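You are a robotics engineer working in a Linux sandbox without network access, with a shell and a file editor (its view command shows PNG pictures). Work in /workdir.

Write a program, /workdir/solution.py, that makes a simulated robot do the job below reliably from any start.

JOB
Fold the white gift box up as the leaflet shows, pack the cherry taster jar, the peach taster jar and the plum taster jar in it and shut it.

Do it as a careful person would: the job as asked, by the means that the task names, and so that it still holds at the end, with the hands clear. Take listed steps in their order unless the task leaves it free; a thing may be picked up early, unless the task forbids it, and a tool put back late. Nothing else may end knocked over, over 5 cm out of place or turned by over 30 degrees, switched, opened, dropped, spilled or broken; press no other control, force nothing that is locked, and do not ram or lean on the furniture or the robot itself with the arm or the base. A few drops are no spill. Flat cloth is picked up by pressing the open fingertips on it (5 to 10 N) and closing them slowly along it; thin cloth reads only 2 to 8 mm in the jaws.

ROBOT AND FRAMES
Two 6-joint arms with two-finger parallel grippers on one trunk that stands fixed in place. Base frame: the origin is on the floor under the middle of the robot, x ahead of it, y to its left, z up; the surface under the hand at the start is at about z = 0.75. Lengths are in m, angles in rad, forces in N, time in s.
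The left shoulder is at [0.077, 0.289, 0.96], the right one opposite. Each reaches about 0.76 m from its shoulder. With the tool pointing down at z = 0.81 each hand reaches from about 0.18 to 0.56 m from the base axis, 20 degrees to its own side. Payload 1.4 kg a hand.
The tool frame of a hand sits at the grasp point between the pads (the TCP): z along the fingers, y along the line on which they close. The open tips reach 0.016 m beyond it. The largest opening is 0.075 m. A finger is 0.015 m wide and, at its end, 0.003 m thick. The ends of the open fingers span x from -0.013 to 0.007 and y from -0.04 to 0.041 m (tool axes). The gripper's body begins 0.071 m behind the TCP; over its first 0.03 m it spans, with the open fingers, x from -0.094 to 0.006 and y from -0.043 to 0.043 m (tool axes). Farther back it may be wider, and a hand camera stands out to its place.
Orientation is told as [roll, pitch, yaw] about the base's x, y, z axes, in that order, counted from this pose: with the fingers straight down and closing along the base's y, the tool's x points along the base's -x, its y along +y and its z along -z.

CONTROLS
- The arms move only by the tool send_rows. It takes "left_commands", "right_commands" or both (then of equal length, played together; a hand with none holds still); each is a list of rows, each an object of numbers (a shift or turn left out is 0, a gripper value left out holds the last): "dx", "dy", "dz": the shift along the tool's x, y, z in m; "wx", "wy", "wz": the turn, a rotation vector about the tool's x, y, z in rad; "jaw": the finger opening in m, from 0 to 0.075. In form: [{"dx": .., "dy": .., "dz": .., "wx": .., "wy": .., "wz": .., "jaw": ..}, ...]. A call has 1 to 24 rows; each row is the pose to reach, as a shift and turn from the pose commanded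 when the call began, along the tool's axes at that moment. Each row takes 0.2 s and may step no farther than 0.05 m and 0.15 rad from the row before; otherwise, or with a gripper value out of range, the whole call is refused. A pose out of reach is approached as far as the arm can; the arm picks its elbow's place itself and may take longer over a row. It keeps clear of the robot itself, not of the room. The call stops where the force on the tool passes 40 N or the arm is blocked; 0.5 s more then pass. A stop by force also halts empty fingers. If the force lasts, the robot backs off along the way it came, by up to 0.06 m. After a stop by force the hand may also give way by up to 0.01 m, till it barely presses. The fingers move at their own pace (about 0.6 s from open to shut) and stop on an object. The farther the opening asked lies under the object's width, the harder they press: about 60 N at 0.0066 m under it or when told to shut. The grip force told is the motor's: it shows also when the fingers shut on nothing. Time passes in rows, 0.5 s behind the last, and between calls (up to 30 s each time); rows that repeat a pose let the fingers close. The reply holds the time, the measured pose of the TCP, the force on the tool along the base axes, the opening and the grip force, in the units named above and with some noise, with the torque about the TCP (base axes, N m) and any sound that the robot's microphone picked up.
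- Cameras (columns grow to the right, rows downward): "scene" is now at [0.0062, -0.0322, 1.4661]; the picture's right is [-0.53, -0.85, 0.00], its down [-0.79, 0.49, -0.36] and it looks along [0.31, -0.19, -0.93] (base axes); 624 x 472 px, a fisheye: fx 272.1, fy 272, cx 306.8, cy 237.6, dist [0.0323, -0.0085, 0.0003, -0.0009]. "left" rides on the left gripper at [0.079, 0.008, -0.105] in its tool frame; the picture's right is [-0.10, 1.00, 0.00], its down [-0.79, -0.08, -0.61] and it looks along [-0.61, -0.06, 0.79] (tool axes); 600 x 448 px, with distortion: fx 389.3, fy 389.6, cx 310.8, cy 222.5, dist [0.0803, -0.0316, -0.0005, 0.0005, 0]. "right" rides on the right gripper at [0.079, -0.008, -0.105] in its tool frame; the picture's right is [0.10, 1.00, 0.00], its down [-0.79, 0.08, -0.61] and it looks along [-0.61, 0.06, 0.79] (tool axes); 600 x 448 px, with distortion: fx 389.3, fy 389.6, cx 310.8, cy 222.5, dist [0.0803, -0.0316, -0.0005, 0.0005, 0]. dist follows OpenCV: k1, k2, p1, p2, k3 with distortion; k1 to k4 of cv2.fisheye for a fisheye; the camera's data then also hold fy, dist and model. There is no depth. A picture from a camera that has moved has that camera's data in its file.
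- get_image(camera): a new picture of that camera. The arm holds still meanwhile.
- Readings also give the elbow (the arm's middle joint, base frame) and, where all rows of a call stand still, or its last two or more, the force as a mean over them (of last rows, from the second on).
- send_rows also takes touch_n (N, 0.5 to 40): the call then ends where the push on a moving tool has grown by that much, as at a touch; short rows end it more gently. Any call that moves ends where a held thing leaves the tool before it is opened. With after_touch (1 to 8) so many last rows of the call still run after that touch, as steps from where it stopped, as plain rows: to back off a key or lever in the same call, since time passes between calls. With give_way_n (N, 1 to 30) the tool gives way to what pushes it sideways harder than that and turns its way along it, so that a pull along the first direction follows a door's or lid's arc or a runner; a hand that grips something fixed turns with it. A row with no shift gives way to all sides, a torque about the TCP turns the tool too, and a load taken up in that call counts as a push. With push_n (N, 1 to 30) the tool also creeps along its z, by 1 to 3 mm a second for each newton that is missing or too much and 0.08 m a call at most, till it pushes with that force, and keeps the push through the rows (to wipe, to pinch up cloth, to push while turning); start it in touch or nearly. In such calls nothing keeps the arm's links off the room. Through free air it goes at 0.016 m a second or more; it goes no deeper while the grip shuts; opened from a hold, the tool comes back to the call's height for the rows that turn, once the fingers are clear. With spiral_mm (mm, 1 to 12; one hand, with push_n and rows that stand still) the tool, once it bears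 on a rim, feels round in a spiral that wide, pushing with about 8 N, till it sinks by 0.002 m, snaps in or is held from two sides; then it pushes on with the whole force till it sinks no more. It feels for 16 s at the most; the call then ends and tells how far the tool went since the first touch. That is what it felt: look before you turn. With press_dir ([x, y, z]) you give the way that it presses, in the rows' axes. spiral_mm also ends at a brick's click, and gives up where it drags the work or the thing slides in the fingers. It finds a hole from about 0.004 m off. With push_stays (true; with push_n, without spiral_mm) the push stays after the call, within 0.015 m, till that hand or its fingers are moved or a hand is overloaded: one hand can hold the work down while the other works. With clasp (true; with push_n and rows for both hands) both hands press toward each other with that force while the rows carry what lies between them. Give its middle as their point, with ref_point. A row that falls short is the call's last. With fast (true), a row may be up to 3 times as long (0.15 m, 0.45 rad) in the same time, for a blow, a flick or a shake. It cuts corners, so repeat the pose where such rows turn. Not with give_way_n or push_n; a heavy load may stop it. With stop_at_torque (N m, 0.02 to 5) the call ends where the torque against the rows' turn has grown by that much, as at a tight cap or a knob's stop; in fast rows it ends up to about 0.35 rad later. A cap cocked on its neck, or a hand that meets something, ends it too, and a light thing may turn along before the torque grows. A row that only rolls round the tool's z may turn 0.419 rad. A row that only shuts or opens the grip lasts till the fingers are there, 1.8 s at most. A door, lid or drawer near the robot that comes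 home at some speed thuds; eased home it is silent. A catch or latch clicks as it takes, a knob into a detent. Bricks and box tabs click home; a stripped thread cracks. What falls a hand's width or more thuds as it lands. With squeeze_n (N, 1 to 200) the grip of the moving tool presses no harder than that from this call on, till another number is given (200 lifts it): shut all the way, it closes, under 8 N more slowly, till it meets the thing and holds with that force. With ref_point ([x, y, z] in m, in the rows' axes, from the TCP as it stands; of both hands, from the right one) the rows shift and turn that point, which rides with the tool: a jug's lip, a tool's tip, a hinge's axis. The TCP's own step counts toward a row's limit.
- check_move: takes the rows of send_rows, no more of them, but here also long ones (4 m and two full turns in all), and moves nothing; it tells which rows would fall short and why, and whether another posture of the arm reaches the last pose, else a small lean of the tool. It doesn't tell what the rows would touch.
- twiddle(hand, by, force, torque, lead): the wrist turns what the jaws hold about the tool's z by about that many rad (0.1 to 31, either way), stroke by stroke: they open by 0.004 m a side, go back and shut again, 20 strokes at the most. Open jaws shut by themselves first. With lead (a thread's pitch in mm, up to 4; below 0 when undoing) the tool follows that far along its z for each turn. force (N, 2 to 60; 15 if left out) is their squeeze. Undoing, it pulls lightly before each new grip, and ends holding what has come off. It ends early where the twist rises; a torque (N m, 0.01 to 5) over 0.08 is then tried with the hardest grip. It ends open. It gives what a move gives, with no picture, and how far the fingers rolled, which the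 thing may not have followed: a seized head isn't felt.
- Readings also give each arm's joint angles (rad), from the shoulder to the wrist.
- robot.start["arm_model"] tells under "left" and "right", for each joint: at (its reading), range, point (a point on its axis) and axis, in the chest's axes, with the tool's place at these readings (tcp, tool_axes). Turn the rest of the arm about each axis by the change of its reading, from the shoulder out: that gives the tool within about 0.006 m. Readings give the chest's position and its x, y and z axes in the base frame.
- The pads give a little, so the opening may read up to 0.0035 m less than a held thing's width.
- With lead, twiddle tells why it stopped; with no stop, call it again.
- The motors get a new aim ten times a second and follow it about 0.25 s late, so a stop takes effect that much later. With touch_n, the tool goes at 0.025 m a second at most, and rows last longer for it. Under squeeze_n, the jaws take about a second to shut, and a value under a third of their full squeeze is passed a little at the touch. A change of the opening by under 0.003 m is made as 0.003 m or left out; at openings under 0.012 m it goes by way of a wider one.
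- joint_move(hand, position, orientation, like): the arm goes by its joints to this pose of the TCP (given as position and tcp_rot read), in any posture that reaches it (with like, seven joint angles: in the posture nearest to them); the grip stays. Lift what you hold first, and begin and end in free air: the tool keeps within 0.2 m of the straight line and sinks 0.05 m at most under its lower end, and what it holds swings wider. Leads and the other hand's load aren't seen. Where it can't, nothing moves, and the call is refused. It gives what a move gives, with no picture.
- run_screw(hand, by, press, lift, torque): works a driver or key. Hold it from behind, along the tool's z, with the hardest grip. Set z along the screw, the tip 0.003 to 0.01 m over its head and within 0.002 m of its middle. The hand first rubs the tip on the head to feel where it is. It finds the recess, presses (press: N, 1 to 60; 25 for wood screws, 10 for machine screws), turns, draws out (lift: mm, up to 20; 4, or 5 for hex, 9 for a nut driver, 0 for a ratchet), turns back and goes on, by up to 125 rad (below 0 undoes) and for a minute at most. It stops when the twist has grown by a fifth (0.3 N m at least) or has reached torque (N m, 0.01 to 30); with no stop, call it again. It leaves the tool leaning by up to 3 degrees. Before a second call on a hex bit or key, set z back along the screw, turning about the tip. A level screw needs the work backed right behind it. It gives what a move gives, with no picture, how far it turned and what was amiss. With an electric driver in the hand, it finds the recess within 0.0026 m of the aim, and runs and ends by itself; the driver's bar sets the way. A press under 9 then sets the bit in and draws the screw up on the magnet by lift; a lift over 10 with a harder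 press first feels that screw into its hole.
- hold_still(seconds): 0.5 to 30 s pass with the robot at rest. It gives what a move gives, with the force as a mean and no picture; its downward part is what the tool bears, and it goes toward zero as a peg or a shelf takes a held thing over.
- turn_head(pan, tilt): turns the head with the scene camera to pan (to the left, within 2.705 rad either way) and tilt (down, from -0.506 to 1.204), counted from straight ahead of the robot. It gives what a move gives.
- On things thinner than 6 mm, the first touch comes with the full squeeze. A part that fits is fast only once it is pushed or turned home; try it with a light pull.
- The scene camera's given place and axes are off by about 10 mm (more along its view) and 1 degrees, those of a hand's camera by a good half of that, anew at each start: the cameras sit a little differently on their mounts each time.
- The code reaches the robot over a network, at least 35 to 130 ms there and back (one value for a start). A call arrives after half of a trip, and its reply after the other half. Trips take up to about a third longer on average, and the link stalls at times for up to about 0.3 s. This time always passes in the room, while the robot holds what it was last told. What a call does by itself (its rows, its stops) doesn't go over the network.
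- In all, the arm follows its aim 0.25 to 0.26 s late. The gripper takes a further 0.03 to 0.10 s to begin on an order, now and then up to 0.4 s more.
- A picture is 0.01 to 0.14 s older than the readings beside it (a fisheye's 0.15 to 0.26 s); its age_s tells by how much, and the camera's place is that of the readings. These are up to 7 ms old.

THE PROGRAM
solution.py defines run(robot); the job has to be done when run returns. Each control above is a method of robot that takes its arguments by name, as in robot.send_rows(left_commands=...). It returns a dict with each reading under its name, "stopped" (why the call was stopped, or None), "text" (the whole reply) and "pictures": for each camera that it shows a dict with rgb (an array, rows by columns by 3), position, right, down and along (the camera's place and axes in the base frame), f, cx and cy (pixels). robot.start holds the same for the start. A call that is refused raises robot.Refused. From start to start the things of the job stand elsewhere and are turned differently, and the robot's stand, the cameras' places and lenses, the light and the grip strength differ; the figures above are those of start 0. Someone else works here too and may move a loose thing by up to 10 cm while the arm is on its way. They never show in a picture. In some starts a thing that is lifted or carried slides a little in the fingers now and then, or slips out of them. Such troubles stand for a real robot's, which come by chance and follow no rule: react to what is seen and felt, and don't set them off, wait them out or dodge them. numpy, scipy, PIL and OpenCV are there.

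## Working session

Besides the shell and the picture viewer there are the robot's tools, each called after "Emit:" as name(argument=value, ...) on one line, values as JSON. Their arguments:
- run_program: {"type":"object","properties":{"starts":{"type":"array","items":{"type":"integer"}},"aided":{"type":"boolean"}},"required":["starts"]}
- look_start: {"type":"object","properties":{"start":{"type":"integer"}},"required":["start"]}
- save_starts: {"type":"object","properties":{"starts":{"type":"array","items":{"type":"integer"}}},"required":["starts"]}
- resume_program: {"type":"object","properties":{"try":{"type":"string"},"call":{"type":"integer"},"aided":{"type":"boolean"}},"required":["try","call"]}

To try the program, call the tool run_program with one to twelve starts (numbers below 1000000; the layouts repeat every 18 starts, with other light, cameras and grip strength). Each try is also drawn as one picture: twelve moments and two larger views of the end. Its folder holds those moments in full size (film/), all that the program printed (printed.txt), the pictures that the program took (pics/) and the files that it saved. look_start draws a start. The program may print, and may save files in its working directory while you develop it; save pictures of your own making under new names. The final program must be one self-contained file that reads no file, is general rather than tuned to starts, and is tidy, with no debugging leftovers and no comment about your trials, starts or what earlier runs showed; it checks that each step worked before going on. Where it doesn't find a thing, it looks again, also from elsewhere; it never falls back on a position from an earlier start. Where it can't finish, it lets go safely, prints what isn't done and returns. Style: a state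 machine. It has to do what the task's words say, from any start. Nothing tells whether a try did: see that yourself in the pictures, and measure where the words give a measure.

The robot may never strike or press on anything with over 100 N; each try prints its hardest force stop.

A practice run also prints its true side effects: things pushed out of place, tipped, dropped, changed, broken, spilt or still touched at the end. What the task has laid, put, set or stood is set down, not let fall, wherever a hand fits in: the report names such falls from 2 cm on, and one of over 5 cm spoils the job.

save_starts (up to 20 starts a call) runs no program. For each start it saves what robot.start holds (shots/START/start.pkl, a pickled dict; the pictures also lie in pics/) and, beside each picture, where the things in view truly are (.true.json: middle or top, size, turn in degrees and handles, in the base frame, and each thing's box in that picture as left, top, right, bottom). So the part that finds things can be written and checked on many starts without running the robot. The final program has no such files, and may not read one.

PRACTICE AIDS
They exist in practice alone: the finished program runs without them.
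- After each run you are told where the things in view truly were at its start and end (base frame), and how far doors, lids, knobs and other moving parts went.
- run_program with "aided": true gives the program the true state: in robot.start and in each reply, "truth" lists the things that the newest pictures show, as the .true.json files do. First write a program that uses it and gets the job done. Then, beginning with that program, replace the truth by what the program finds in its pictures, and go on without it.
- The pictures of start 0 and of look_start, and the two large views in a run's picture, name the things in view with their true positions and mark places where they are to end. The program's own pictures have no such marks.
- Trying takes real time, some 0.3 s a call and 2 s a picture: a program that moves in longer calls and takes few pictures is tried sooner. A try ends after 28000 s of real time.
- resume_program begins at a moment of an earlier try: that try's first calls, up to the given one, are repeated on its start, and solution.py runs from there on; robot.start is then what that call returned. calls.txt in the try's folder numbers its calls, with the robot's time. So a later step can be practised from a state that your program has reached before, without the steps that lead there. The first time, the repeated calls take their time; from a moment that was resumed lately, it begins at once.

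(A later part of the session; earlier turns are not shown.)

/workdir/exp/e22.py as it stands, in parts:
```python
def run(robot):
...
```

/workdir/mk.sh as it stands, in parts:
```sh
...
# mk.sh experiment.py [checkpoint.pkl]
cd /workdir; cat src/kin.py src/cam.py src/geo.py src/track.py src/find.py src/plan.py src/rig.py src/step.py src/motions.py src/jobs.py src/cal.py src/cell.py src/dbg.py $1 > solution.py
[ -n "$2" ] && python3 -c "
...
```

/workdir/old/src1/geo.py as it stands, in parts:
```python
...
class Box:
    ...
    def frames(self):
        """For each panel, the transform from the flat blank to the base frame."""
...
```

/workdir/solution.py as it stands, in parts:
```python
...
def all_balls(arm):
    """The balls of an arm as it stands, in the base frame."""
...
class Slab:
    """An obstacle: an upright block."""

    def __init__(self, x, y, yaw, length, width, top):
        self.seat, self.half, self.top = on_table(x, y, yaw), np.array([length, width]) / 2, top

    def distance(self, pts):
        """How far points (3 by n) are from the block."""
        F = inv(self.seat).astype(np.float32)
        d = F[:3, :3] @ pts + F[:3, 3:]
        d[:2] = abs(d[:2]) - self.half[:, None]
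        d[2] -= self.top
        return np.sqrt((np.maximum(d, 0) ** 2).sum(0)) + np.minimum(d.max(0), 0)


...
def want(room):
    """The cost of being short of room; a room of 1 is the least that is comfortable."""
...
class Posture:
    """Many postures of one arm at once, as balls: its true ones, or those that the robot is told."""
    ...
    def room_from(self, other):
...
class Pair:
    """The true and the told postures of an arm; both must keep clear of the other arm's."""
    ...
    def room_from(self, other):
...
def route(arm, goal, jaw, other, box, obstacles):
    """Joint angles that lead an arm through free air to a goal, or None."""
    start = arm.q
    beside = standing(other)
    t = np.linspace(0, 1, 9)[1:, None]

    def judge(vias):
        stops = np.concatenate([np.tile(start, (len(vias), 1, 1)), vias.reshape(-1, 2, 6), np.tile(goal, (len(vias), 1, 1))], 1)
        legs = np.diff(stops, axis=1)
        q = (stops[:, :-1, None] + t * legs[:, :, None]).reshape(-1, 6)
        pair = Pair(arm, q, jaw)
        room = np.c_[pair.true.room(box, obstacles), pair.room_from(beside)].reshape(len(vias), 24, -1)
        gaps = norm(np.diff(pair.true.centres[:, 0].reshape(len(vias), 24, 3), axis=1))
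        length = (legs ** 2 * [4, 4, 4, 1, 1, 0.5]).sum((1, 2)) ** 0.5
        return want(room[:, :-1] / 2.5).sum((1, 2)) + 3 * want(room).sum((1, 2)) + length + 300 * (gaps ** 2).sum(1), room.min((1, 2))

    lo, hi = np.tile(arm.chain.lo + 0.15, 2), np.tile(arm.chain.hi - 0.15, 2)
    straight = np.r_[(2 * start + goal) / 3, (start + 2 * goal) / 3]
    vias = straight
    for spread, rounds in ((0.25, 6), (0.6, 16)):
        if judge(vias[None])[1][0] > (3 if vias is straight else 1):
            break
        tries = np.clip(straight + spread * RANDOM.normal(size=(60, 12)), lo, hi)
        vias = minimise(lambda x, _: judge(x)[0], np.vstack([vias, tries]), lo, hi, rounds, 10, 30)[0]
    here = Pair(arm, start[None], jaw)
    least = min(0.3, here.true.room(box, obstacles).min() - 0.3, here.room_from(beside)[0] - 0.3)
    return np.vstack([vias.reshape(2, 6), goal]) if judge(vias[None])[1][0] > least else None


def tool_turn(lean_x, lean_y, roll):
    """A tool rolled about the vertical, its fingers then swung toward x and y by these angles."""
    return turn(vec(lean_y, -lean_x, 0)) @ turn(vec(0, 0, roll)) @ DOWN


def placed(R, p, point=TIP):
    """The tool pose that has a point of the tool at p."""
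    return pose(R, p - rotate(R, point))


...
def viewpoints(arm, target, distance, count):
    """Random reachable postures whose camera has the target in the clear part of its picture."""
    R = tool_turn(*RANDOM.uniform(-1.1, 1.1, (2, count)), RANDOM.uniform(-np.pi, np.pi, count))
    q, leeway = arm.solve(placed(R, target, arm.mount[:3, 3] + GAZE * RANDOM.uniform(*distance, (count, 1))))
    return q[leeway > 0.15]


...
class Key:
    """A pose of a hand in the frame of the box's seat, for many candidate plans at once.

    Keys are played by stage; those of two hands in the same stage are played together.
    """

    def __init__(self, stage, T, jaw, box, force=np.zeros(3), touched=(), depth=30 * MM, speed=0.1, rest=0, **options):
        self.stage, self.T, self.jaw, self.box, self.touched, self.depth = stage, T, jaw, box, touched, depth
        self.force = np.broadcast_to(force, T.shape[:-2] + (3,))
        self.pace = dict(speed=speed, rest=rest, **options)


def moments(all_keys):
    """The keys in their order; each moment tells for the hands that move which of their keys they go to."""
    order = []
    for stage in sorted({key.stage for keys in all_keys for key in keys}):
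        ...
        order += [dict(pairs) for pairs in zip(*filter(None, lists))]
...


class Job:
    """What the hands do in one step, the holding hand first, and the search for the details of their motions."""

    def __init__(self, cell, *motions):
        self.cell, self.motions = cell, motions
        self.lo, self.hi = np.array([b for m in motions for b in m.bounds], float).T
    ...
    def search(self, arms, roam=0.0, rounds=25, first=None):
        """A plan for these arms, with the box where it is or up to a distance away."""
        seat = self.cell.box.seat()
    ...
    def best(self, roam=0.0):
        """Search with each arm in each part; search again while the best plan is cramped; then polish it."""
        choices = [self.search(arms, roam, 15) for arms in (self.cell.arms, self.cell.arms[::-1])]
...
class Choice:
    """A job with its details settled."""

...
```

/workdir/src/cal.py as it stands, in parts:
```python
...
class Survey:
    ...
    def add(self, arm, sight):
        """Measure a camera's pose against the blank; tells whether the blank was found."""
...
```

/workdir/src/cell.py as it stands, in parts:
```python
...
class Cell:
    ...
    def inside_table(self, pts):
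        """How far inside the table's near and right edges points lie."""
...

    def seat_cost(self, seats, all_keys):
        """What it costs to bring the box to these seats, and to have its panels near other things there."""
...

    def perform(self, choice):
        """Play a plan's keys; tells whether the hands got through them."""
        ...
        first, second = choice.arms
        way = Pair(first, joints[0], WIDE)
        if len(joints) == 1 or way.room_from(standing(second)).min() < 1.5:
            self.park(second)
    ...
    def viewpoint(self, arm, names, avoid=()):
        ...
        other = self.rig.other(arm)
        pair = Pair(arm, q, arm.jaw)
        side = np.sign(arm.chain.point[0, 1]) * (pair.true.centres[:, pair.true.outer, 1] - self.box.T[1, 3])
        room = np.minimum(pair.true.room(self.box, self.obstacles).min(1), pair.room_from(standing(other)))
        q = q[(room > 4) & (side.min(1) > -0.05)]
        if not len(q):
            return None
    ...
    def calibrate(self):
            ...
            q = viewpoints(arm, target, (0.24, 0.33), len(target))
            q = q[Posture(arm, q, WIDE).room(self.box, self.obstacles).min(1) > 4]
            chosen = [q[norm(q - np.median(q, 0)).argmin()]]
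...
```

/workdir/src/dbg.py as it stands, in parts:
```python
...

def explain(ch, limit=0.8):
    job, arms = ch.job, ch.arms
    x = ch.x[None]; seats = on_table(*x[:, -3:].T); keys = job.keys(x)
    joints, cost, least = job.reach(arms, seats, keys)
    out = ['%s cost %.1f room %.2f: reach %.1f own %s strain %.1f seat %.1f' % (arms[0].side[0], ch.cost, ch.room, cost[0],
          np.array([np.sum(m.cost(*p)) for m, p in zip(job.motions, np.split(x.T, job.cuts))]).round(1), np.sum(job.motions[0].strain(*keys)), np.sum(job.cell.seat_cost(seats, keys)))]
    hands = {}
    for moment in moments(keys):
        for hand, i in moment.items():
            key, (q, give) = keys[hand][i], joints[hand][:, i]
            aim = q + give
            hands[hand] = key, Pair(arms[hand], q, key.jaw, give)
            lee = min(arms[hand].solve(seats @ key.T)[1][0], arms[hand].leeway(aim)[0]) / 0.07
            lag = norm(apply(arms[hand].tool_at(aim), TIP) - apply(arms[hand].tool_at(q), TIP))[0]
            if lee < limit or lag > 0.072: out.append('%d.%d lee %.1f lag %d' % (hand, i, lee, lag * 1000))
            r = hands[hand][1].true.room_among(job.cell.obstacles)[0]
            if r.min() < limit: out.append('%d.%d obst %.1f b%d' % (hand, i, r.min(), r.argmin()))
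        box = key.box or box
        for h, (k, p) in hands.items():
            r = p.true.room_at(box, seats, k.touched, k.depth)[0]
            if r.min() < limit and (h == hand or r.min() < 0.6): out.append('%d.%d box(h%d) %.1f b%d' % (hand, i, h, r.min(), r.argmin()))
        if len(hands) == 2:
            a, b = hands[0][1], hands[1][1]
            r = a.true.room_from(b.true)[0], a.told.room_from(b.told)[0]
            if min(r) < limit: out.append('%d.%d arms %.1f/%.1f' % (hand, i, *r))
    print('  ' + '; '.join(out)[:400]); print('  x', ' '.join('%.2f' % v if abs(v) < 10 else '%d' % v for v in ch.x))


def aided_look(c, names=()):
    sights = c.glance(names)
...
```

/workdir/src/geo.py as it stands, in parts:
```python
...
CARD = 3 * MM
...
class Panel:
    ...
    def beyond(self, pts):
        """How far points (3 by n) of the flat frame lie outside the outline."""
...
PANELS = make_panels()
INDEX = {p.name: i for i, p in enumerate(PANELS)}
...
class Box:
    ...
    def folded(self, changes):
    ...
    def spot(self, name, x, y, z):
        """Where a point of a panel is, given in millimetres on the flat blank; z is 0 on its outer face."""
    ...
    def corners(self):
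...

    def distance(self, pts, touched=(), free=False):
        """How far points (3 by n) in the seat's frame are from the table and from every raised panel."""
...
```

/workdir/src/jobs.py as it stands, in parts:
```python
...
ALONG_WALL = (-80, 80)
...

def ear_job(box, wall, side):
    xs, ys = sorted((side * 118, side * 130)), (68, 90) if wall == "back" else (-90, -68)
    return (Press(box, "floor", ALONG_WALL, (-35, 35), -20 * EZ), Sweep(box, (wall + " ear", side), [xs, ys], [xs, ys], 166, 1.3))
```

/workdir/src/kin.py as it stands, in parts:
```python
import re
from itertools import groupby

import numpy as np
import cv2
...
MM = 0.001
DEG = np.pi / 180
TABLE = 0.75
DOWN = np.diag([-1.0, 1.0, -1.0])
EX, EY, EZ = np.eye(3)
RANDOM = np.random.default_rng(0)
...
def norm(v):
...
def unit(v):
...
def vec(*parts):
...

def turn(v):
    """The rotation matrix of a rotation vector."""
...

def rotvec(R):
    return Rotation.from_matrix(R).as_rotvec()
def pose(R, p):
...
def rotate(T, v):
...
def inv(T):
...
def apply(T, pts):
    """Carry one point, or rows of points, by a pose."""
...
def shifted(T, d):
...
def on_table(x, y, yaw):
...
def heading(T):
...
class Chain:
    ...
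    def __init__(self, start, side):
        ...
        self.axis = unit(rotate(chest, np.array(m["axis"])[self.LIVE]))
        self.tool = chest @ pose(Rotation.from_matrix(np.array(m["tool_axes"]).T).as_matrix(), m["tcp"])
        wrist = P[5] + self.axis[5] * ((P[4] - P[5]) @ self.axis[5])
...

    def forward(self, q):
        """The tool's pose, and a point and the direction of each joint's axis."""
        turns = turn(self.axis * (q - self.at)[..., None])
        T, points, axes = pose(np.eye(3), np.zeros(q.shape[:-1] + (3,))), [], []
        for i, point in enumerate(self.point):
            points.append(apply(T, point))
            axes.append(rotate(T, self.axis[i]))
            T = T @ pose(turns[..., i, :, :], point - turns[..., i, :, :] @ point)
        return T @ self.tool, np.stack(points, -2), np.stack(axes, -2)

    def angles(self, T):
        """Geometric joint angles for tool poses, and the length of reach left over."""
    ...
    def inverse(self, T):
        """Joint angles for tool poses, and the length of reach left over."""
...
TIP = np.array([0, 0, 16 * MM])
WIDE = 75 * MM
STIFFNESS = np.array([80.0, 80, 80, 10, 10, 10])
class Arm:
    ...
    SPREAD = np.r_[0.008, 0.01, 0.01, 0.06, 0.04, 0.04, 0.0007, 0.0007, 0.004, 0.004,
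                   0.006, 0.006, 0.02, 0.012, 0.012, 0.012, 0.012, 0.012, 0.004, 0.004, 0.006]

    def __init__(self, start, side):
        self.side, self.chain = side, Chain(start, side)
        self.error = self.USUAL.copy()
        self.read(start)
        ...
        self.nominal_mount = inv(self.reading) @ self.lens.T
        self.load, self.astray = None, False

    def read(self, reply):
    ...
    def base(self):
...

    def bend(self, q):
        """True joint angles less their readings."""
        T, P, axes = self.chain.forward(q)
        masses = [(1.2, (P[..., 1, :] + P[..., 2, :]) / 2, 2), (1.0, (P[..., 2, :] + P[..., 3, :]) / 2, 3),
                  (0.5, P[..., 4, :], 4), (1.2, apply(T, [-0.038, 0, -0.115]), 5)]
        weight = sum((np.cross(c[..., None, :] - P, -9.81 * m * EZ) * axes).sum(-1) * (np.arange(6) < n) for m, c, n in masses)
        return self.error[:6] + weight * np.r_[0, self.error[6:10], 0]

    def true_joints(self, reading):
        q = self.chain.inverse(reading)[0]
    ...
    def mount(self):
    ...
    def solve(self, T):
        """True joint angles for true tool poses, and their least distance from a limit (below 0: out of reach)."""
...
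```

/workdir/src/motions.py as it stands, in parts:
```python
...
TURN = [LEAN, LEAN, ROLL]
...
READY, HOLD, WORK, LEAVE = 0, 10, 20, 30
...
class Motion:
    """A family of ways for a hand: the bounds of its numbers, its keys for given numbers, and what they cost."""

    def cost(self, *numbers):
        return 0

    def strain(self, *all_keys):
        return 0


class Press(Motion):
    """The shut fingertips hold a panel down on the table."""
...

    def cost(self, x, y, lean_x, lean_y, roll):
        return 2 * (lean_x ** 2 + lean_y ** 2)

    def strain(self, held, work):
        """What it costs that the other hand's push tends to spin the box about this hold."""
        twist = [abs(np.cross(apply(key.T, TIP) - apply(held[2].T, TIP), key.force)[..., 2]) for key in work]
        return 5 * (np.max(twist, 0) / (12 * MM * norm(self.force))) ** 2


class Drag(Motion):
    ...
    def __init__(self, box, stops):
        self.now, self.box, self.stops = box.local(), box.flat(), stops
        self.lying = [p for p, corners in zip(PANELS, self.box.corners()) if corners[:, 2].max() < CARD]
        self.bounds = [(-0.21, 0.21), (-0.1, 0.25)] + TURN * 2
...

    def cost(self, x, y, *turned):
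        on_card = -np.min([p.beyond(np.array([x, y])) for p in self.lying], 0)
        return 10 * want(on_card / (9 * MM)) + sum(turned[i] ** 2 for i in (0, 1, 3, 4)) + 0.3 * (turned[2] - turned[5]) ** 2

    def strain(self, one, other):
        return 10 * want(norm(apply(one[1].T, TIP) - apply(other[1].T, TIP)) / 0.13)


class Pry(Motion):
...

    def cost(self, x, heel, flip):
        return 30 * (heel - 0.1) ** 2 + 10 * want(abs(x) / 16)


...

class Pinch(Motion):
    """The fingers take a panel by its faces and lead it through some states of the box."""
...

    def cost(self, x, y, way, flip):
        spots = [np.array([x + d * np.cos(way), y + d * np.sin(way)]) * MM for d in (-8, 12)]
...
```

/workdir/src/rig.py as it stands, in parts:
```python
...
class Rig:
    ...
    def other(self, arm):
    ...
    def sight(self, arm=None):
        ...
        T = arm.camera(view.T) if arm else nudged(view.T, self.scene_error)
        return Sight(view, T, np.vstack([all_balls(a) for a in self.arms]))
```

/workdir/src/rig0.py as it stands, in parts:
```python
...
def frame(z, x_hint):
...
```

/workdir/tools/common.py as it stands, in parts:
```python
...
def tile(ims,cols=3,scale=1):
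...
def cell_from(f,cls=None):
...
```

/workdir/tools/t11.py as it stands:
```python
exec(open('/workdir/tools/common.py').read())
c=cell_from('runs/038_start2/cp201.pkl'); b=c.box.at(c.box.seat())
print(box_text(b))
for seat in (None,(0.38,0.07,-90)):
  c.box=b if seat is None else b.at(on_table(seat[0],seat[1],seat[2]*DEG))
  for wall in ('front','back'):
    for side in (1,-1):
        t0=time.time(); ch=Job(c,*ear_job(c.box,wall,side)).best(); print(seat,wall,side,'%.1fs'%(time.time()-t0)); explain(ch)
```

```bash
cd /workdir && mkdir -p old/v2 && cp src/*.py old/v2/ && python3 - <<'E'
import re
s=open('src/kin.py').read()
s=s.replace("import re\nfrom itertools import groupby\n","import re\nfrom functools import cached_property\nfrom itertools import groupby\n")
old=s[s.index("    def forward(self, q):"):s.index("    def angles(self, T):")]
new='''    def forward(self, q):
        """The tool's pose, and a point and the direction of each joint's axis."""
        a = (q - self.at)[..., None, None]
        joints = np.eye(4) + np.sin(a) * self.twist + (1 - np.cos(a)) * (self.twist @ self.twist)
        for i in range(1, 6):
            joints[..., i, :, :] = joints[..., i - 1, :, :] @ joints[..., i, :, :]
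        lines = joints[..., :3, :] @ self.lines
        return joints[..., 5, :, :] @ self.tool, lines[..., 0], lines[..., 1]

'''
s=s.replace(old,new)
s=s.replace('''        self.tool = chest @ pose(''','''        self.lines = np.stack([np.c_[P, np.ones(6)], np.c_[self.axis, np.zeros(6)]], -1)
        self.twist = pose(skew(self.axis), np.cross(P, self.axis)) - np.diag([0, 0, 0, 1])
        self.tool = chest @ pose(''')
old=s[s.index("def turn(v):"):s.index("def rotvec(R):")]
new='''def skew(v):
    return np.cross(np.eye(3), v[..., None, :])


def turn(v):
    """The rotation matrix of a rotation vector."""
    K, a = skew(unit(v)), norm(v)[..., None, None]
    return np.eye(3) + np.sin(a) * K + (1 - np.cos(a)) * (K @ K)


'''
s=s.replace(old,new)
old=s[s.index("    def bend(self, q):"):s.index("    def true_joints")]
new='''    def bend(self, q):
        """True joint angles less their readings."""
        T, P, axes = self.chain.forward(q)
        masses = self.MASSES @ np.concatenate([P, apply(T, [-0.038, 0, -0.115])[..., None, :]], -2)
        moments = masses - self.MASSES.sum(1)[:, None] * P
        weight = 9.81 * (moments[..., 0] * axes[..., 1] - moments[..., 1] * axes[..., 0])
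        return self.error[:6] + weight * np.r_[0, self.error[6:10], 0]

'''
s=s.replace(old,new)
s=s.replace('''0.004, 0.004, 0.006]

    def __init__''','''0.004, 0.004, 0.006]
    # What each joint carries, in kg lumped at the joints and at the hand's middle.
    MASSES = np.triu(np.tile([0, 0.6, 1.1, 0.5, 0.5, 0, 1.2], (6, 1)))

    def __init__''')
s=s.replace("self.load, self.astray = None, False","self.astray = False")
open('src/kin.py','w').write(s)

s=open('src/geo.py').read()
old=s[s.index("    def distance(self, pts, touched=(), free=False):"):]
new='''    @cached_property
    def raised(self):
        return [(p, F) for p, F, corners in zip(PANELS, inv(self.frames).astype(np.float32), self.corners()) if corners[:, 2].max() > CARD]

    def distance(self, pts, touched=(), free=False):
        """How far points (3 by n) in the seat's frame are from the table and from every raised panel."""
        nearest = pts[2] - np.float32(CARD / 2)
        for p, F in self.raised:
            flat = F[:3, :3] @ pts + F[:3, 3:]
            gap = np.hypot(np.maximum(p.beyond(flat), 0), flat[2] - CARD / 2)
            nearest = np.minimum(nearest, gap + free if p.name in touched else gap)
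        return nearest - CARD / 2
'''
s=s.replace(old,new)
open('src/geo.py','w').write(s)
E
cat > src/plan.py <<'E'


# ---------------------------------------------------------------- room to move

# Balls (x, z or x, y, z, then radius) that fill a finger and the rest of a hand, in the tool frame.
FINGER = np.array([(-3.5, 13.5, 2), (3.5, 13.5, 2), (-10, 6, 2.5), (3.5, 6, 2.5), (-17, -3, 3), (-7, -3, 3), (3, -3, 3),
                   (-26, -13, 4), (-12, -13, 4), (2, -13, 4), (-37, -24, 6), (-18, -24, 6), (0, -24, 6),
                   (-55, -38, 8), (-37, -38, 8), (-19, -38, 8), (-2, -38, 8),
                   (-88, -54, 12), (-67, -52, 12), (-45, -54, 12), (-23, -54, 12), (-2, -54, 12)]) * MM
BODY = np.array([(x, y, -76, 19) for x in (-80, -44, -8) for y in (-28, 0, 28)]
                + [(-44, 0, -110, 33), (-44, 0, -150, 34), (0, 0, -122, 9), (22, 0, -122, 9), (44, 0, -122, 9),
                   (84, 0, -112, 27)]) * MM
HAND = np.vstack([np.c_[FINGER[:, 0], s * FINGER[:, 2], FINGER[:, 1:]] for s in (1, -1)] + [BODY])
OPENING = np.outer(np.repeat([0.5, -0.5, 0], [len(FINGER), len(FINGER), len(BODY)]), EY)
RADII = np.r_[HAND[:, 3], np.array([37, 40] + [42] * 10 + [45]) * MM].astype(np.float32)
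DEPTH = np.r_[TIP[2] - HAND[:, 2], [0.2] * 4]
OUTER = len(DEPTH)
NEED = np.clip(2 * MM + 0.08 * DEPTH, 2 * MM, 14 * MM).astype(np.float32)
COARSE = np.flatnonzero((RADII > 7 * MM) | (RADII < 2.2 * MM))


def balls(arm, q, jaw, base=None):
    """The centres of the balls that fill an arm, from its fingertips back to its foot."""
    T, P, axes = arm.chain.forward(q)
    foot, shoulder, elbow, wrist, bend = np.moveaxis(P, -2, 0)[:5]
    back, steps = np.cross(unit(wrist - elbow), axes[..., 2, :]), np.linspace(0, 1, 5)
    links = [2 * bend - apply(T, arm.chain.wrist), bend] + [wrist + t * (elbow - wrist + back * 50 * MM) for t in steps]
    links += [elbow + t * (shoulder - elbow) for t in steps] + [foot]
    hand = apply(T, HAND[:, :3] + np.asarray(jaw)[..., None, None] * OPENING)
    centres = np.concatenate([hand, np.stack(links, -2)], -2).astype(np.float32)
    return apply((arm.base() if base is None else base).astype(np.float32), centres)


def both_balls(arm, q, jaw, give=0):
    """An arm's balls as they truly lie and as the robot is told; both must keep clear of the other arm's."""
    return np.array([balls(arm, q, jaw), balls(arm, q - arm.bend(q) + give, jaw, np.eye(4))])


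def standing(arm):
    return both_balls(arm, arm.q[None], arm.gap, arm.chain.inverse(arm.aim)[0] - arm.chain.inverse(arm.reading)[0])


class Slab:
    """An obstacle: an upright block."""

    def __init__(self, x, y, yaw, length, width, top):
        self.seat, self.half, self.top = on_table(x, y, yaw), np.array([length, width]) / 2, top
        self.back = inv(self.seat).astype(np.float32)

    def distance(self, pts):
        """How far points (3 by n) are from the block."""
        d = self.back[:3, :3] @ pts + self.back[:3, 3:]
        d[:2] = abs(d[:2]) - self.half[:, None]
        d[2] -= self.top
        return np.sqrt((np.maximum(d, 0) ** 2).sum(0)) + np.minimum(d.max(0), 0)


ROBOT_BODY = [Slab(0, 0, 0, 0.32, 0.84, 0.15), Slab(0, 0, 0, 0.12, 0.12, 0.8)]


def columns(pts):
    return np.ascontiguousarray(pts.reshape(-1, 3).T, np.float32)


def gap_among(pts, obstacles):
    flat = columns(pts)
    return np.min([slab.distance(flat) for slab in obstacles], 0).reshape(pts.shape[:-1])


# A room is a clearance in units of its need: 1 is the least that is comfortable.

def room_at(centres, box, seat, touched=(), depth=0):
    """The outer balls' room at the box; the fingers' ends may touch some panels."""
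    local = apply(inv(seat).astype(np.float32), centres[:, :OUTER])
    gap = box.distance(columns(local), touched, np.tile(DEPTH < depth, len(local)))
    return (gap.reshape(-1, OUTER) - RADII[:OUTER]) / NEED


def room_among(centres, obstacles):
    return (gap_among(centres[..., :OUTER, :], obstacles) - RADII[:OUTER]) / (NEED + 6 * MM)


def room_between(a, b):
    """The room of one arm's coarse balls from the other arm."""
    a, b, radii = a[..., COARSE, :], b[..., COARSE, :], RADII[COARSE]
    squares = -2 * a @ np.swapaxes(b, -1, -2)
    squares += (a * a).sum(-1)[..., None] + 1e-6
    squares += (b * b).sum(-1)[..., None, :]
    gaps = np.sqrt(squares, out=squares)
    gaps -= radii[:, None]
    return (gaps.min(-2).min(0) - radii) / (14 * MM)


def free_room(arm, q, jaw, other, box, obstacles):
    """The rooms of an arm's postures among all that stands still."""
    centres = both_balls(arm, q, jaw)
    near = np.minimum(room_at(centres[0], box.local(), box.seat()), room_among(centres[0], obstacles))
    return np.c_[near, room_between(standing(other), centres)]


def lack(room):
    """Shortfalls for rooms: a mild one below 1.6 and a steep one below 0.8."""
    return np.concatenate([1.6 - room, 4 * (0.8 - room)], -1)


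def cost_of(shortfalls):
    return (np.maximum(shortfalls, 0) ** 2).sum(-1)


def newton_step(value, slope, damping, least, most):
    """The bounded, damped step that does most for linearised shortfalls."""
    near = value > -0.3 * abs(slope).sum(1)
    value, slope = value[near], slope[near]
    step, held = np.zeros(len(least)), np.zeros(len(least), bool)
    for share in (1, 0.6, 0.6, 0.6, 0.5, 0.5):
        active = value + slope @ step > 0
        pull = slope[active].T @ (value + slope @ step)[active] + damping * step
        held = ((step <= least) & (pull > 0)) | ((step >= most) & (pull < 0))
        step = np.clip(step - share * np.linalg.solve(slope[active].T @ slope[active] + np.diag(damping + 1e9 * held), pull), least, most)
    return step


def descend(shortfalls, x, lo, hi, rounds):
    """Lower the cost from each row of x; every round goes on with only so many of the best."""
    span = hi - lo
    probes = np.vstack([np.zeros(len(span)), np.diag(span)[span > 0] * 1e-3])
    tries = [dict(cost=np.inf, next=row, damping=1.0) for row in x]
    for count in rounds:
        tries = sorted(tries, key=lambda t: t["cost"])[:count]
        values = shortfalls(np.vstack([t["next"] + probes for t in tries])).reshape(len(tries), len(probes), -1)
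        for t, value in zip(tries, values):
            cost = cost_of(value[0])
            t["damping"] *= 0.5 if cost < t["cost"] else 5
            if cost < t["cost"]:
                t.update(cost=cost, x=t["next"], value=value[0], slope=(value[1:] - value[0]).T / 1e-3)
            least, most = ((bound - t["x"])[span > 0] / span[span > 0] for bound in (lo, hi))
            step = newton_step(t["value"], t["slope"], t["damping"] * (20 * t["cost"] + 5), least, most)
            t["next"] = t["x"] + step @ probes[1:] / 1e-3
    best = min(tries, key=lambda t: t["cost"])
    return best["x"], best["cost"]


def route(arm, goal, jaw, other, box, obstacles):
    """Joint angles that lead an arm through free air to a goal, or None."""
    start, t = arm.q, np.linspace(0, 1, 9)[1:, None]

    def judge(vias):
        stops = np.concatenate([np.tile(start, (len(vias), 1, 1)), vias.reshape(-1, 2, 6), np.tile(goal, (len(vias), 1, 1))], 1)
        legs = np.diff(stops, axis=1)
        q = stops[:, :-1, None] + t * legs[:, :, None]
        room = free_room(arm, q.reshape(-1, 6), jaw, other, box, obstacles).reshape(len(vias), -1)
        length = (legs * [2, 2, 2, 1, 1, 0.7]).reshape(len(vias), -1)
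        return np.c_[2 * lack(room), 0.3 * (4 - room), length, -length], room.min(1)

    lo, hi = np.tile(arm.chain.lo + 0.15, 2), np.tile(arm.chain.hi - 0.15, 2)
    least = min(0.4, free_room(arm, np.array([start, goal]), jaw, other, box, obstacles).min() - 0.3)
    vias = straight = np.r_[(2 * start + goal) / 3, (start + 2 * goal) / 3]
    for spread, enough in ((0.3, 3), (0.7, least), (1.2, least)):
        if judge(vias[None])[1][0] > enough:
            break
        tries = np.clip(straight + spread * RANDOM.normal(size=(40, 12)), lo, hi)
        tries = tries[np.argsort(cost_of(judge(tries)[0]))]
        vias = descend(lambda x: judge(x)[0], tries, lo, hi, [2] * 2 + [1] * 5)[0]
    return np.vstack([vias.reshape(2, 6), goal]) if judge(vias[None])[1][0] > least else None


def tool_turn(lean_x, lean_y, roll):
    """A tool rolled about the vertical, its fingers then swung toward x and y by these angles."""
    return turn(vec(lean_y, -lean_x, 0)) @ turn(vec(0, 0, roll)) @ DOWN


def placed(R, p, point=TIP):
    """The tool pose that has a point of the tool at p."""
    return pose(R, p - rotate(R, point))


def backed(T, distance):
    return shifted(T, -np.asarray(distance)[..., None] * T[..., :3, 2])


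GAZE = unit([-0.42, 0, 0.91])


def viewpoints(arm, target, distance, count):
    """Random reachable postures whose camera has the target in the clear part of its picture."""
    R = tool_turn(*RANDOM.uniform(-1.1, 1.1, (2, count)), RANDOM.uniform(-np.pi, np.pi, count))
    q, leeway = arm.solve(placed(R, target, arm.mount[:3, 3] + GAZE * RANDOM.uniform(*distance, (count, 1))))
    return q[leeway > 0.15]
E
cat > src/step.py <<'E'


# ---------------------------------------------------------------- planning a step for one or two hands

class Key:
    """A pose of a hand in the frame of the box's seat, for many candidate plans at once.

    Keys are played by stage; those of two hands in the same stage are played together.
    """

    def __init__(self, stage, T, jaw, box, force=np.zeros(3), touched=(), depth=30 * MM, speed=0.1, rest=0, **options):
        self.stage, self.T, self.jaw, self.box, self.touched, self.depth = stage, T, jaw, box, touched, depth
        self.force = np.broadcast_to(force, T.shape[:-2] + (3,))
        self.pace = dict(speed=speed, rest=rest, **options)


def moments(all_keys):
    """The keys in their order; each moment tells for the hands that move which of their keys they go to."""
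    order = []
    for stage in sorted({key.stage for keys in all_keys for key in keys}):
        lists = [[(hand, i) for i, key in enumerate(keys) if key.stage == stage] for hand, keys in enumerate(all_keys)]
        order += [dict(pairs) for pairs in zip(*filter(None, lists))]
    return order


class Job:
    """What the hands do in one step, the holding hand first, and the search for the details of their motions.

    A plan is a row of numbers: those of each motion, then the x, y and yaw of the box's seat.
    """

    def __init__(self, cell, *motions):
        self.cell, self.motions = cell, motions
        self.lo, self.hi = np.array([b for m in motions for b in m.bounds], float).T
        self.cuts = np.cumsum([len(m.bounds) for m in motions])

    def keys(self, x):
        return [m.keys(*part) for m, part in zip(self.motions, np.split(x.T, self.cuts))]

    def reach(self, arm, seats, keys):
        """An arm's joint angles at its keys, how far they give there, and the room that is left to its limits."""
        T, force = seats @ np.array([key.T for key in keys]), rotate(seats, np.array([key.force for key in keys]))
        q, leeway = arm.solve(T)
        levers = arm.levers(q)
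        give = (levers * force[..., None, :]).sum(-1) / STIFFNESS
        lag, tips = norm((levers * give[..., None]).sum(-2)), apply(T, TIP)
        borne = np.where(tips[..., 2] < TABLE + 10 * MM, self.cell.inside_table(tips) / (8 * MM), 9)
        jumps = abs(np.diff(q, axis=0)).max(2)
        return q, give, np.vstack([leeway / 0.07, arm.leeway(q + give) / 0.07, (78 * MM - lag) / (7 * MM), borne, (1.3 - jumps) / 0.25]).T

    def rooms(self, arms, x):
        """All the room that plans leave, and what else speaks against them."""
        seats, all_keys = on_table(*x[:, -3:].T), self.keys(x)
        rooms, centres, now, seen = [], [], {}, set()
        for arm, keys in zip(arms, all_keys):
            q, give, room = self.reach(arm, seats, keys)
            centres.append(both_balls(arm, q, np.array([[key.jaw] for key in keys]), give))
            rooms += [room, room_among(centres[-1][0], self.cell.obstacles).min(0)]
        for moment in moments(all_keys):
            for hand, i in moment.items():
                now[hand] = all_keys[hand][i], centres[hand][:, i]
            box = all_keys[hand][i].box or box
            for key, at in now.values():
                if (id(key.T), key.jaw, id(box)) not in seen:
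                    rooms.append(room_at(at[0], box, seats, key.touched, key.depth))
                    seen.add((id(key.T), key.jaw, id(box)))
            if len(now) == 2:
                rooms.append(room_between(now[0][1], now[1][1]))
        flaws = self.motions[0].strain(*all_keys)
        for m, part in zip(self.motions, np.split(x.T, self.cuts)):
            flaws = flaws + m.flaws(*part)
            rooms += [np.transpose([room]) for room in m.rooms(*part)]
        return np.hstack(rooms), np.transpose(flaws)

    def shortfalls(self, arms, x):
        rooms, flaws = self.rooms(arms, x)
        return np.c_[lack(rooms), flaws, -flaws, self.cell.seat_lack(on_table(*x[:, -3:].T))]

    def guesses(self, arms, lo, hi, count):
        """Random plans that are within easy reach: for each of some seats the best few of many draws for each hand."""
        seats = RANDOM.uniform(lo[-3:], hi[-3:], (400, 3))
        seats = seats[np.argsort(cost_of(self.cell.seat_lack(on_table(*seats.T))))[:40]]
        x = RANDOM.uniform(lo, hi, (1600, len(lo)))
        x[:, -3:] = np.repeat(seats, 40, 0)
        parts, total = [], 0
        for arm, keys, part in zip(arms, self.keys(x), np.split(x, self.cuts, 1)):
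            cost = cost_of(lack(self.reach(arm, on_table(*x[:, -3:].T), keys)[2])).reshape(40, 40)
            best = (np.argsort(cost)[:, :5] + 40 * np.arange(40)[:, None]).ravel()
            parts.append(part[best])
            total = total + cost.ravel()[best]
        x = np.hstack(parts + [np.repeat(seats, 5, 0)])[np.argsort(total)[:100]]
        return x[np.argsort(cost_of(self.shortfalls(arms, x)))[:count]]

    def search(self, arms, roam, rounds, first=None):
        """A plan for these arms, with the box where it is or up to a distance away."""
        seat = self.cell.box.seat()
        here, span = np.r_[seat[:2, 3], heading(seat)], roam * np.array([1, 1, 14])
        lo, hi = np.r_[self.lo, here - span], np.r_[self.hi, here + span]
        x = self.guesses(arms, lo, hi, rounds[0]) if first is None else [np.clip(first, lo, hi)]
        return Choice(self, arms, *descend(lambda x: self.shortfalls(arms, x), x, lo, hi, rounds))

    def best(self, roam=0.0, effort=2):
        """Search with each arm in each part; search again while the best plan is cramped; then polish it."""
        rounds = [5] * 3 + [3] * 3 + [1] * 3
        choices = [self.search(arms, roam, rounds) for arms in (self.cell.arms, self.cell.arms[::-1])]
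        for _ in range(effort):
            first = min(choices, key=lambda choice: choice.cost)
            if first.room < 1:
                choices += [self.search(c.arms, roam, rounds) for c in choices[:2] if c.cost < 4 * first.cost + 50]
        first = min(choices, key=lambda choice: choice.cost)
        return self.search(first.arms, roam, [1] * 8, first.x)


class Choice:
    """A job with its details settled."""

    def __init__(self, job, arms, x, cost):
        self.job, self.arms, self.x, self.cost = job, arms, x, cost
        self.room = job.rooms(arms, x[None])[0].min()
        self.seat, self.keys = on_table(*x[-3:]), job.keys(x)
E
python3 - <<'E'
s=open('/workdir/src/motions.py').read()
def rep(a,b):
    global s
    assert a in s,a
    s=s.replace(a,b)
rep('''    """A family of ways for a hand: the bounds of its numbers, its keys for given numbers, and what they cost."""

    def cost(self, *numbers):
        return 0

    def strain(self, *all_keys):
        return 0
''','''    """A family of ways for a hand: the bounds of its numbers and, for given numbers, its keys, flaws and rooms."""

    def flaws(self, *numbers):
        return []

    def rooms(self, *numbers):
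        return []

    def strain(self, *all_keys):
        return []


def inside(names, x, y):
    """How far, in millimetres, a place on the flat blank lies within one of some panels."""
    return -np.min([PANELS[INDEX[name]].beyond(np.array([x, y]) * MM) for name in names], 0) / MM
''')
rep('''    def cost(self, x, y, lean_x, lean_y, roll):
        return 2 * (lean_x ** 2 + lean_y ** 2)
''','''    def flaws(self, x, y, lean_x, lean_y, roll):
        return [1.5 * lean_x, 1.5 * lean_y]
''')
rep('''        """What it costs that the other hand's push tends to spin the box about this hold."""
        twist = [abs(np.cross(apply(key.T, TIP) - apply(held[2].T, TIP), key.force)[..., 2]) for key in work]
        return 5 * (np.max(twist, 0) / (12 * MM * norm(self.force))) ** 2
''','''        """How the other hand's push tends to spin the box about this hold."""
        return [np.cross(apply(key.T, TIP) - apply(held[2].T, TIP), key.force)[..., 2] / (12 * MM * norm(self.force)) for key in work]
''')
rep("self.lying = [p for p,","self.lying = [p.name for p,")
rep('''    def cost(self, x, y, *turned):
        on_card = -np.min([p.beyond(np.array([x, y])) for p in self.lying], 0)
        return 10 * want(on_card / (9 * MM)) + sum(turned[i] ** 2 for i in (0, 1, 3, 4)) + 0.3 * (turned[2] - turned[5]) ** 2

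    def strain(self, one, other):
        return 10 * want(norm(apply(one[1].T, TIP) - apply(other[1].T, TIP)) / 0.13)
''','''    def flaws(self, x, y, *turned):
        return [turned[i] for i in (0, 1, 3, 4)] + [0.5 * (turned[2] - turned[5])]

    def rooms(self, x, y, *turned):
        return [inside(self.lying, x / MM, y / MM) / 9]

    def strain(self, one, other):
        return [np.minimum(norm(apply(one[1].T, TIP) - apply(other[1].T, TIP)) - 0.21, 0) / 0.03]
''')
rep('''    def cost(self, x, heel, flip):
        return 30 * (heel - 0.1) ** 2 + 10 * want(abs(x) / 16)
''','''    def flaws(self, x, heel, flip):
        return [5 * (heel - 0.1)]

    def rooms(self, x, heel, flip):
        return [(abs(x) - 14) / 7]
''')
a=s.index("    def cost(self, *numbers):\n        start, end"); b=s.index("class Pinch")
s=s[:a]+'''    def flaws(self, *numbers):
        return [0.5 * (a - b) for a, b in zip(numbers[2:5], numbers[7:])]

    def rooms(self, *numbers):
        start, end = np.array(numbers[:2]), np.array(numbers[5:7])
        return [inside(self.touched, *start + t * (end - start)) / 4 + 1 * (t > 0) for t in np.linspace(0, 1, 5)]


class Stroke(Motion):
    """The shut fingertips lead an ear round, low down and near its end, where its wall yields least."""
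    LEVER = 40

    def __init__(self, box, ear, angle):
        self.box, self.ear = box.flat(), ear
        self.states = [self.box.folded({ear: a}) for a in np.linspace(box[ear] + 5, angle, int((angle - box[ear]) / 28) + 2)]
        self.bounds = [(11, 16)] + TURN * 2

    def keys(self, height, *turned):
        k, start, end = INDEX[self.ear], np.array(turned[:3]), np.array(turned[3:])
        x, y = self.ear[1] * (89.6 + self.LEVER), np.sign(PANELS[k].outline[0, 1]) * (51.5 + height)
        at = lambda box, t, gap: placed(tool_turn(*start + t * (end - start)), box.spot(self.ear, x, y, -gap))
        T, touch = at(self.box, 0, 17), dict(touched=(self.ear,), depth=12 * MM, speed=0.07)
        keys = [Key(WORK, backed(T, 60 * MM), 0, self.box), Key(WORK, backed(T, 25 * MM), 0, self.box, **touch), Key(WORK, T, 0, self.box, **touch)]
        for box, t in zip(self.states, np.linspace(0, 1, len(self.states))):
            T, push = at(box, t, 6), box.frames[k, :3, 2] * PANELS[k].moment / (self.LEVER * MM)
            keys.append(Key(WORK, T, 0, box, push * min(0.4 + 3 * t, 1), **touch))
        away = at(box, 1, 10)
        return keys + [Key(WORK, T, 0, box, 1.3 * push, rest=3, **touch), Key(WORK, away, 0, box, **touch), Key(WORK, raised(away, 30 * MM), 0, box, **touch),
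                       Key(WORK, raised(away, 65 * MM), 0, box)]

    def flaws(self, height, *turned):
        return [0.4 * (a - b) for a, b in zip(turned[:3], turned[3:])]


'''+s[b:]
a=s.index("    def cost(self, x, y, way, flip):")
s=s[:a]+'''    def flaws(self, x, y, way, flip):
        return [0.5 * (way - np.mean(self.bounds[2]))]

    def rooms(self, x, y, way, flip):
        return [inside(self.panels, x + d * np.cos(way), y + d * np.sin(way)) / 5 for d in (-8, 12)]
'''
open('/workdir/src/motions.py','w').write(s)

s=open('/workdir/src/jobs.py').read()
s=s[:s.index("def ear_job")]+'''def ear_job(box, wall, side):
    return Press(box, "floor", ALONG_WALL, (-35, 35), -20 * EZ), Stroke(box, (wall + " ear", side), 166)
'''
open('/workdir/src/jobs.py','w').write(s)

s=open('/workdir/src/cell.py').read()
a=s.index("    def seat_cost("); b=s.index("    def perform(")
s=s[:a]+'''    def seat_lack(self, seats):
        """What speaks against seats for the box: their distance, and things or the table's edge too near its panels."""
        now = self.box.seat()
        away = np.c_[seats[:, :2, 3] - now[:2, 3], 0.05 * (seats[:, :2, 0] - now[:2, 0])] / 0.12
        pts = apply(seats, np.vstack(self.box.local().corners()))
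        room = np.c_[gap_among(pts, self.obstacles) / (15 * MM), self.inside_table(pts[:, :4]) / (20 * MM)]
        return np.c_[away, -away, lack(room) * (abs(away).max() > 1e-5)]

'''+s[b:]
rep('''        way = Pair(first, joints[0], WIDE)
        if len(joints) == 1 or way.room_from(standing(second)).min() < 1.5:''','''        if len(joints) == 1 or room_between(both_balls(first, joints[0], WIDE), standing(second)).min() < 1.5:''')
rep('''        pair = Pair(arm, q, arm.jaw)
        side = np.sign(arm.chain.point[0, 1]) * (pair.true.centres[:, pair.true.outer, 1] - self.box.T[1, 3])
        room = np.minimum(pair.true.room(self.box, self.obstacles).min(1), pair.room_from(standing(other)))
        q = q[(room > 4) & (side.min(1) > -0.05)]
''','''        side = np.sign(arm.chain.point[0, 1]) * (balls(arm, q, arm.jaw)[:, :OUTER, 1] - self.box.T[1, 3])
        q = q[side.min(1) > -0.05][:150]
        q = q[free_room(arm, q, arm.jaw, other, self.box, self.obstacles).min(1) > 4]
''')
rep("q = q[Posture(arm, q, WIDE).room(self.box, self.obstacles).min(1) > 4]","q = q[free_room(arm, q, WIDE, self.rig.other(arm), self.box, self.obstacles).min(1) > 4]")
open('/workdir/src/cell.py','w').write(s)
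s=open('/workdir/src/rig.py').read()
rep("np.vstack([all_balls(a) for a in self.arms])","np.vstack([np.c_[balls(a, a.q, a.gap), RADII] for a in self.arms])")
open('/workdir/src/rig.py','w').write(s)
s=open('/workdir/src/dbg.py').read()
a=s.index("def explain("); b=s.index("def aided_look(")
s=s[:a]+'''def explain(ch, limit=0.8):
    job, arms = ch.job, ch.arms
    x = ch.x[None]; seats = on_table(*x[:, -3:].T); keys = job.keys(x)
    flaws = job.rooms(arms, x)[1]
    out = ['%s cost %.1f room %.2f flaws %.1f seat %.1f' % (arms[0].side[0], ch.cost, ch.room, (flaws ** 2).sum(), cost_of(job.cell.seat_lack(seats))[0])]
    centres, now = [], {}
    for h, (arm, ks) in enumerate(zip(arms, keys)):
        q, give, room = job.reach(arm, seats, ks)
        if room.min() < limit: out.append('%d.%d %s %.1f' % (h, room.argmin() % len(ks), ['lee', 'aimlee', 'lag', 'table', 'jump'][room.argmin() // len(ks)], room.min()))
        centres.append(both_balls(arm, q, np.array([[k.jaw] for k in ks]), give))
        r = room_among(centres[-1][0], job.cell.obstacles)[:, 0]
        if r.min() < limit: out.append('%d.%d obst %.1f b%d' % (h, r.min(1).argmin(), r.min(), r.min(0).argmin()))
    for h, (m, part) in enumerate(zip(job.motions, np.split(x.T, job.cuts))):
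        if min([9] + [r[0] for r in m.rooms(*part)]) < limit: out.append('%d own' % h)
    for moment in moments(keys):
        for hand, i in moment.items(): now[hand] = keys[hand][i], centres[hand][:, i]
        box = keys[hand][i].box or box
        for h, (k, at) in now.items():
            r = room_at(at[0], box, seats, k.touched, k.depth)[0]
            if r.min() < limit and (h == hand or r.min() < 0.6): out.append('%d.%d box(h%d) %.1f b%d' % (hand, i, h, r.min(), r.argmin()))
        if len(now) == 2:
            r = room_between(now[0][1], now[1][1]).min()
            if r < limit: out.append('%d.%d arms %.1f' % (hand, i, r))
    print('  ' + '; '.join(out)[:300]); print('  x', ' '.join('%.2f' % v if abs(v) < 10 else '%d' % v for v in ch.x))


'''+s[b:]
open('/workdir/src/dbg.py','w').write(s)
E
cat > /tmp/cmp.py <<'E'
import pickle,numpy as np
st=pickle.load(open('/workdir/shots/0/start.pkl','rb')); out=[]
q=np.random.default_rng(1).uniform(0.2,1.2,(5,6))
for d in ('old/v2','src'):
    g={}
    for f in ('kin','cam'): exec(open(f'/workdir/{d}/{f}.py').read(),g)
    a=g['Arm'](st,'left'); out.append((*a.chain.forward(q),a.bend(q),g['turn'](q[:,:3])))
print([abs(x-y).max() for x,y in zip(*out)])
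E
python3 /tmp/cmp.py; OMP_NUM_THREADS=1 python3 tools/t11.py
```

```text
[np.float64(2.064348691988016e-12), np.float64(5.334066521811565e-13), np.float64(2.0643348142002083e-12), np.float64(9.242606680004428e-15), np.float64(0.0)]
F=81 B=71 L=14 rfe=-11 lfe=-11 lbe=-1 box(0.439 0.051 0.750 y-4 t0)
None front 1 9.8s
  l cost 760.0 room -1.15 flaws 17.6 seat 0.0; 0.2 lag -0.2; 1.2 obst -0.2 b50; 0.2 box(h0) 0.7 b23; 1.5 box(h1) 0.4 b12; 1.6 box(h1) -1.1 b6; 1.7 box(h1) -1.0 b28; 1.8 box(h1) -0.2 b30; 1.9 box(h1) -0.5 b28; 1.9 arms 0.8; 1.10 box(h1) -0.2 b28; 1.10 arms 0.7; 1.11 box(h1) -0.2 b28; 1.11 arms 0.7; 1.1
  x -80 35 0.69 0.14 -0.77 16 0.05 0.85 0.13 0.68 0.05 0.77 0.44 0.05 -0.07
None front -1 13.3s
  l cost 10.4 room 0.81 flaws 5.6 seat 0.0
  x 15 -6.03 -0.14 -0.18 -0.16 16 0.11 0.59 2.83 0.54 -0.01 2.99 0.44 0.05 -0.07
None back 1 18.8s
  l cost 275.2 room -1.23 flaws 13.6 seat 0.0; 0.2 lag 0.8; 1.5 lee 0.5; 1.4 obst 0.7 b59; 1.0 box(h1) 0.7 b47; 1.0 arms 0.8; 1.1 box(h1) 0.8 b47; 1.2 box(h1) -1.2 b5; 1.3 box(h1) 0.7 b6; 1.4 box(h1) 0.4 b5; 1.5 box(h1) -0.1 b58; 1.6 box(h1) 0.8 b5; 1.9 box(h1) 0.5 b58; 1.10 box(h1) 0.5 b58; 1.11 box(
  x -80 1.42 0.45 0.05 -0.69 16 0.33 0.76 -0.53 -0.09 0.63 2.43 0.44 0.05 -0.07
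None back -1 10.5s
  r cost 67.2 room -0.28 flaws 2.3 seat 0.0; 0.2 lag 0.6; 1.0 obst 0.2 b44; 1.2 box(h1) 0.3 b4; 1.3 box(h1) -0.3 b5; 1.5 box(h1) 0.5 b58; 1.6 box(h1) 0.6 b58
  x -27 -22 -0.21 0.26 1.41 16 0.57 -0.19 -1.92 0.59 0.34 -2.84 0.44 0.05 -0.07
(0.38, 0.07, -90) front 1 9.7s
  l cost 13.8 room 0.80 flaws 8.0 seat 0.0
  x -35 -14 0.21 0.22 0.56 12 -0.35 0.44 0.33 -0.52 0.01 0.77 0.38 0.07 -1.57
(0.38, 0.07, -90) front -1 11.2s
  r cost 8.1 room 0.97 flaws 6.6 seat 0.0
  x 24 -24 0.08 0.25 1.54 16 0.54 0.43 2.90 0.77 0.03 2.28 0.38 0.07 -1.57
(0.38, 0.07, -90) back 1 4.9s
  l cost 57.7 room -0.09 flaws 11.5 seat 0.0; 1.2 obst -0.1 b50; 1.2 box(h1) 0.3 b6; 1.3 box(h1) 0.0 b5; 1.5 box(h1) 0.7 b39
  x -64 -28 0.47 0.16 1.77 15 -0.77 0.36 1.67 -0.64 0.61 2.83 0.38 0.07 -1.57
(0.38, 0.07, -90) back -1 13.2s
  r cost 9.8 room 0.80 flaws 8.5 seat 0.0; 0.2 lag 0.8
  x 45 -23 0.04 0.26 1.55 14 1.00 -0.11 1.28 0.70 0.55 2.60 0.38 0.07 -1.57
```

```bash
cd /workdir && cat > tools/t12.py <<'E'
exec(open('/workdir/tools/common.py').read())
import cProfile,pstats
c=cell_from('runs/038_start2/cp201.pkl'); b=c.box.at(c.box.seat())
c.box=b.at(on_table(0.38,0.07,-90*DEG))
job=Job(c,*ear_job(c.box,'back',1))
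real=job.shortfalls
def spy(arms,x):
    t=time.time(); r=real(arms,x); n=len(job.lo)+1
    print(len(x),r.shape[1],'%.3f'%(time.time()-t),cost_of(r[::n]).round(0)); return r
job.shortfalls=spy
cProfile.run("ch=job.search(c.arms,0,[5]*6+[3]*6+[1]*5)",'/tmp/p')
pstats.Stats('/tmp/p').sort_stats('tottime').print_stats(14)
E
OMP_NUM_THREADS=1 python3 tools/t12.py | cut -c1-130 | grep -v '^$'
```

```text
100 5454 0.142 [15664. 27660. 29801. 19227. 24726.  9956. 20951. 25612.]
65 5454 0.095 [1912. 2715. 3668. 3937. 4902.]
65 5454 0.087 [1005. 1689. 2596. 2895. 2967.]
65 5454 0.090 [ 532. 1071.  621. 2403. 1399.]
65 5454 0.096 [ 438.  216.  642.  532. 1702.]
65 5454 0.094 [189. 390. 369. 268. 627.]
65 5454 0.096 [180. 172. 264. 376. 231.]
39 5454 0.063 [217. 178. 153.]
39 5454 0.063 [132. 195. 179.]
39 5454 0.069 [131. 187. 184.]
39 5454 0.075 [ 99. 174. 172.]
39 5454 0.079 [112. 171. 164.]
39 5454 0.083 [ 98. 164. 171.]
13 5454 0.046 [158.]
13 5454 0.045 [161.]
13 5454 0.044 [89.]
13 5454 0.046 [87.]
13 5454 0.046 [92.]
Mon Dec 28 16:58:03 2026    /tmp/p
         266750 function calls (266689 primitive calls) in 1.750 seconds
   Ordered by: internal time
   List reduced from 246 to 14 due to restriction <14>
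   ncalls  tottime  percall  cumtime  percall filename:lineno(function)
      154    0.245    0.002    0.246    0.002 <string>:117(forward)
      304    0.224    0.001    0.338    0.001 <string>:83(room_between)
      475    0.187    0.000    0.296    0.001 <string>:116(distance)
     8865    0.177    0.000    0.177    0.000 {method 'reduce' of 'numpy.ufunc' objects}
     1944    0.115    0.000    0.140    0.000 <string>:65(apply)
     4750    0.075    0.000    0.102    0.000 <string>:25(beyond)
       53    0.053    0.001    0.075    0.001 <string>:110(newton_step)
      228    0.044    0.000    0.055    0.000 <string>:50(distance)
     1969    0.039    0.000    0.040    0.000 <string>:56(rotate)
       76    0.029    0.000    0.197    0.003 <string>:22(balls)
      636    0.021    0.000    0.115    0.000 <string>:40(turn)
```

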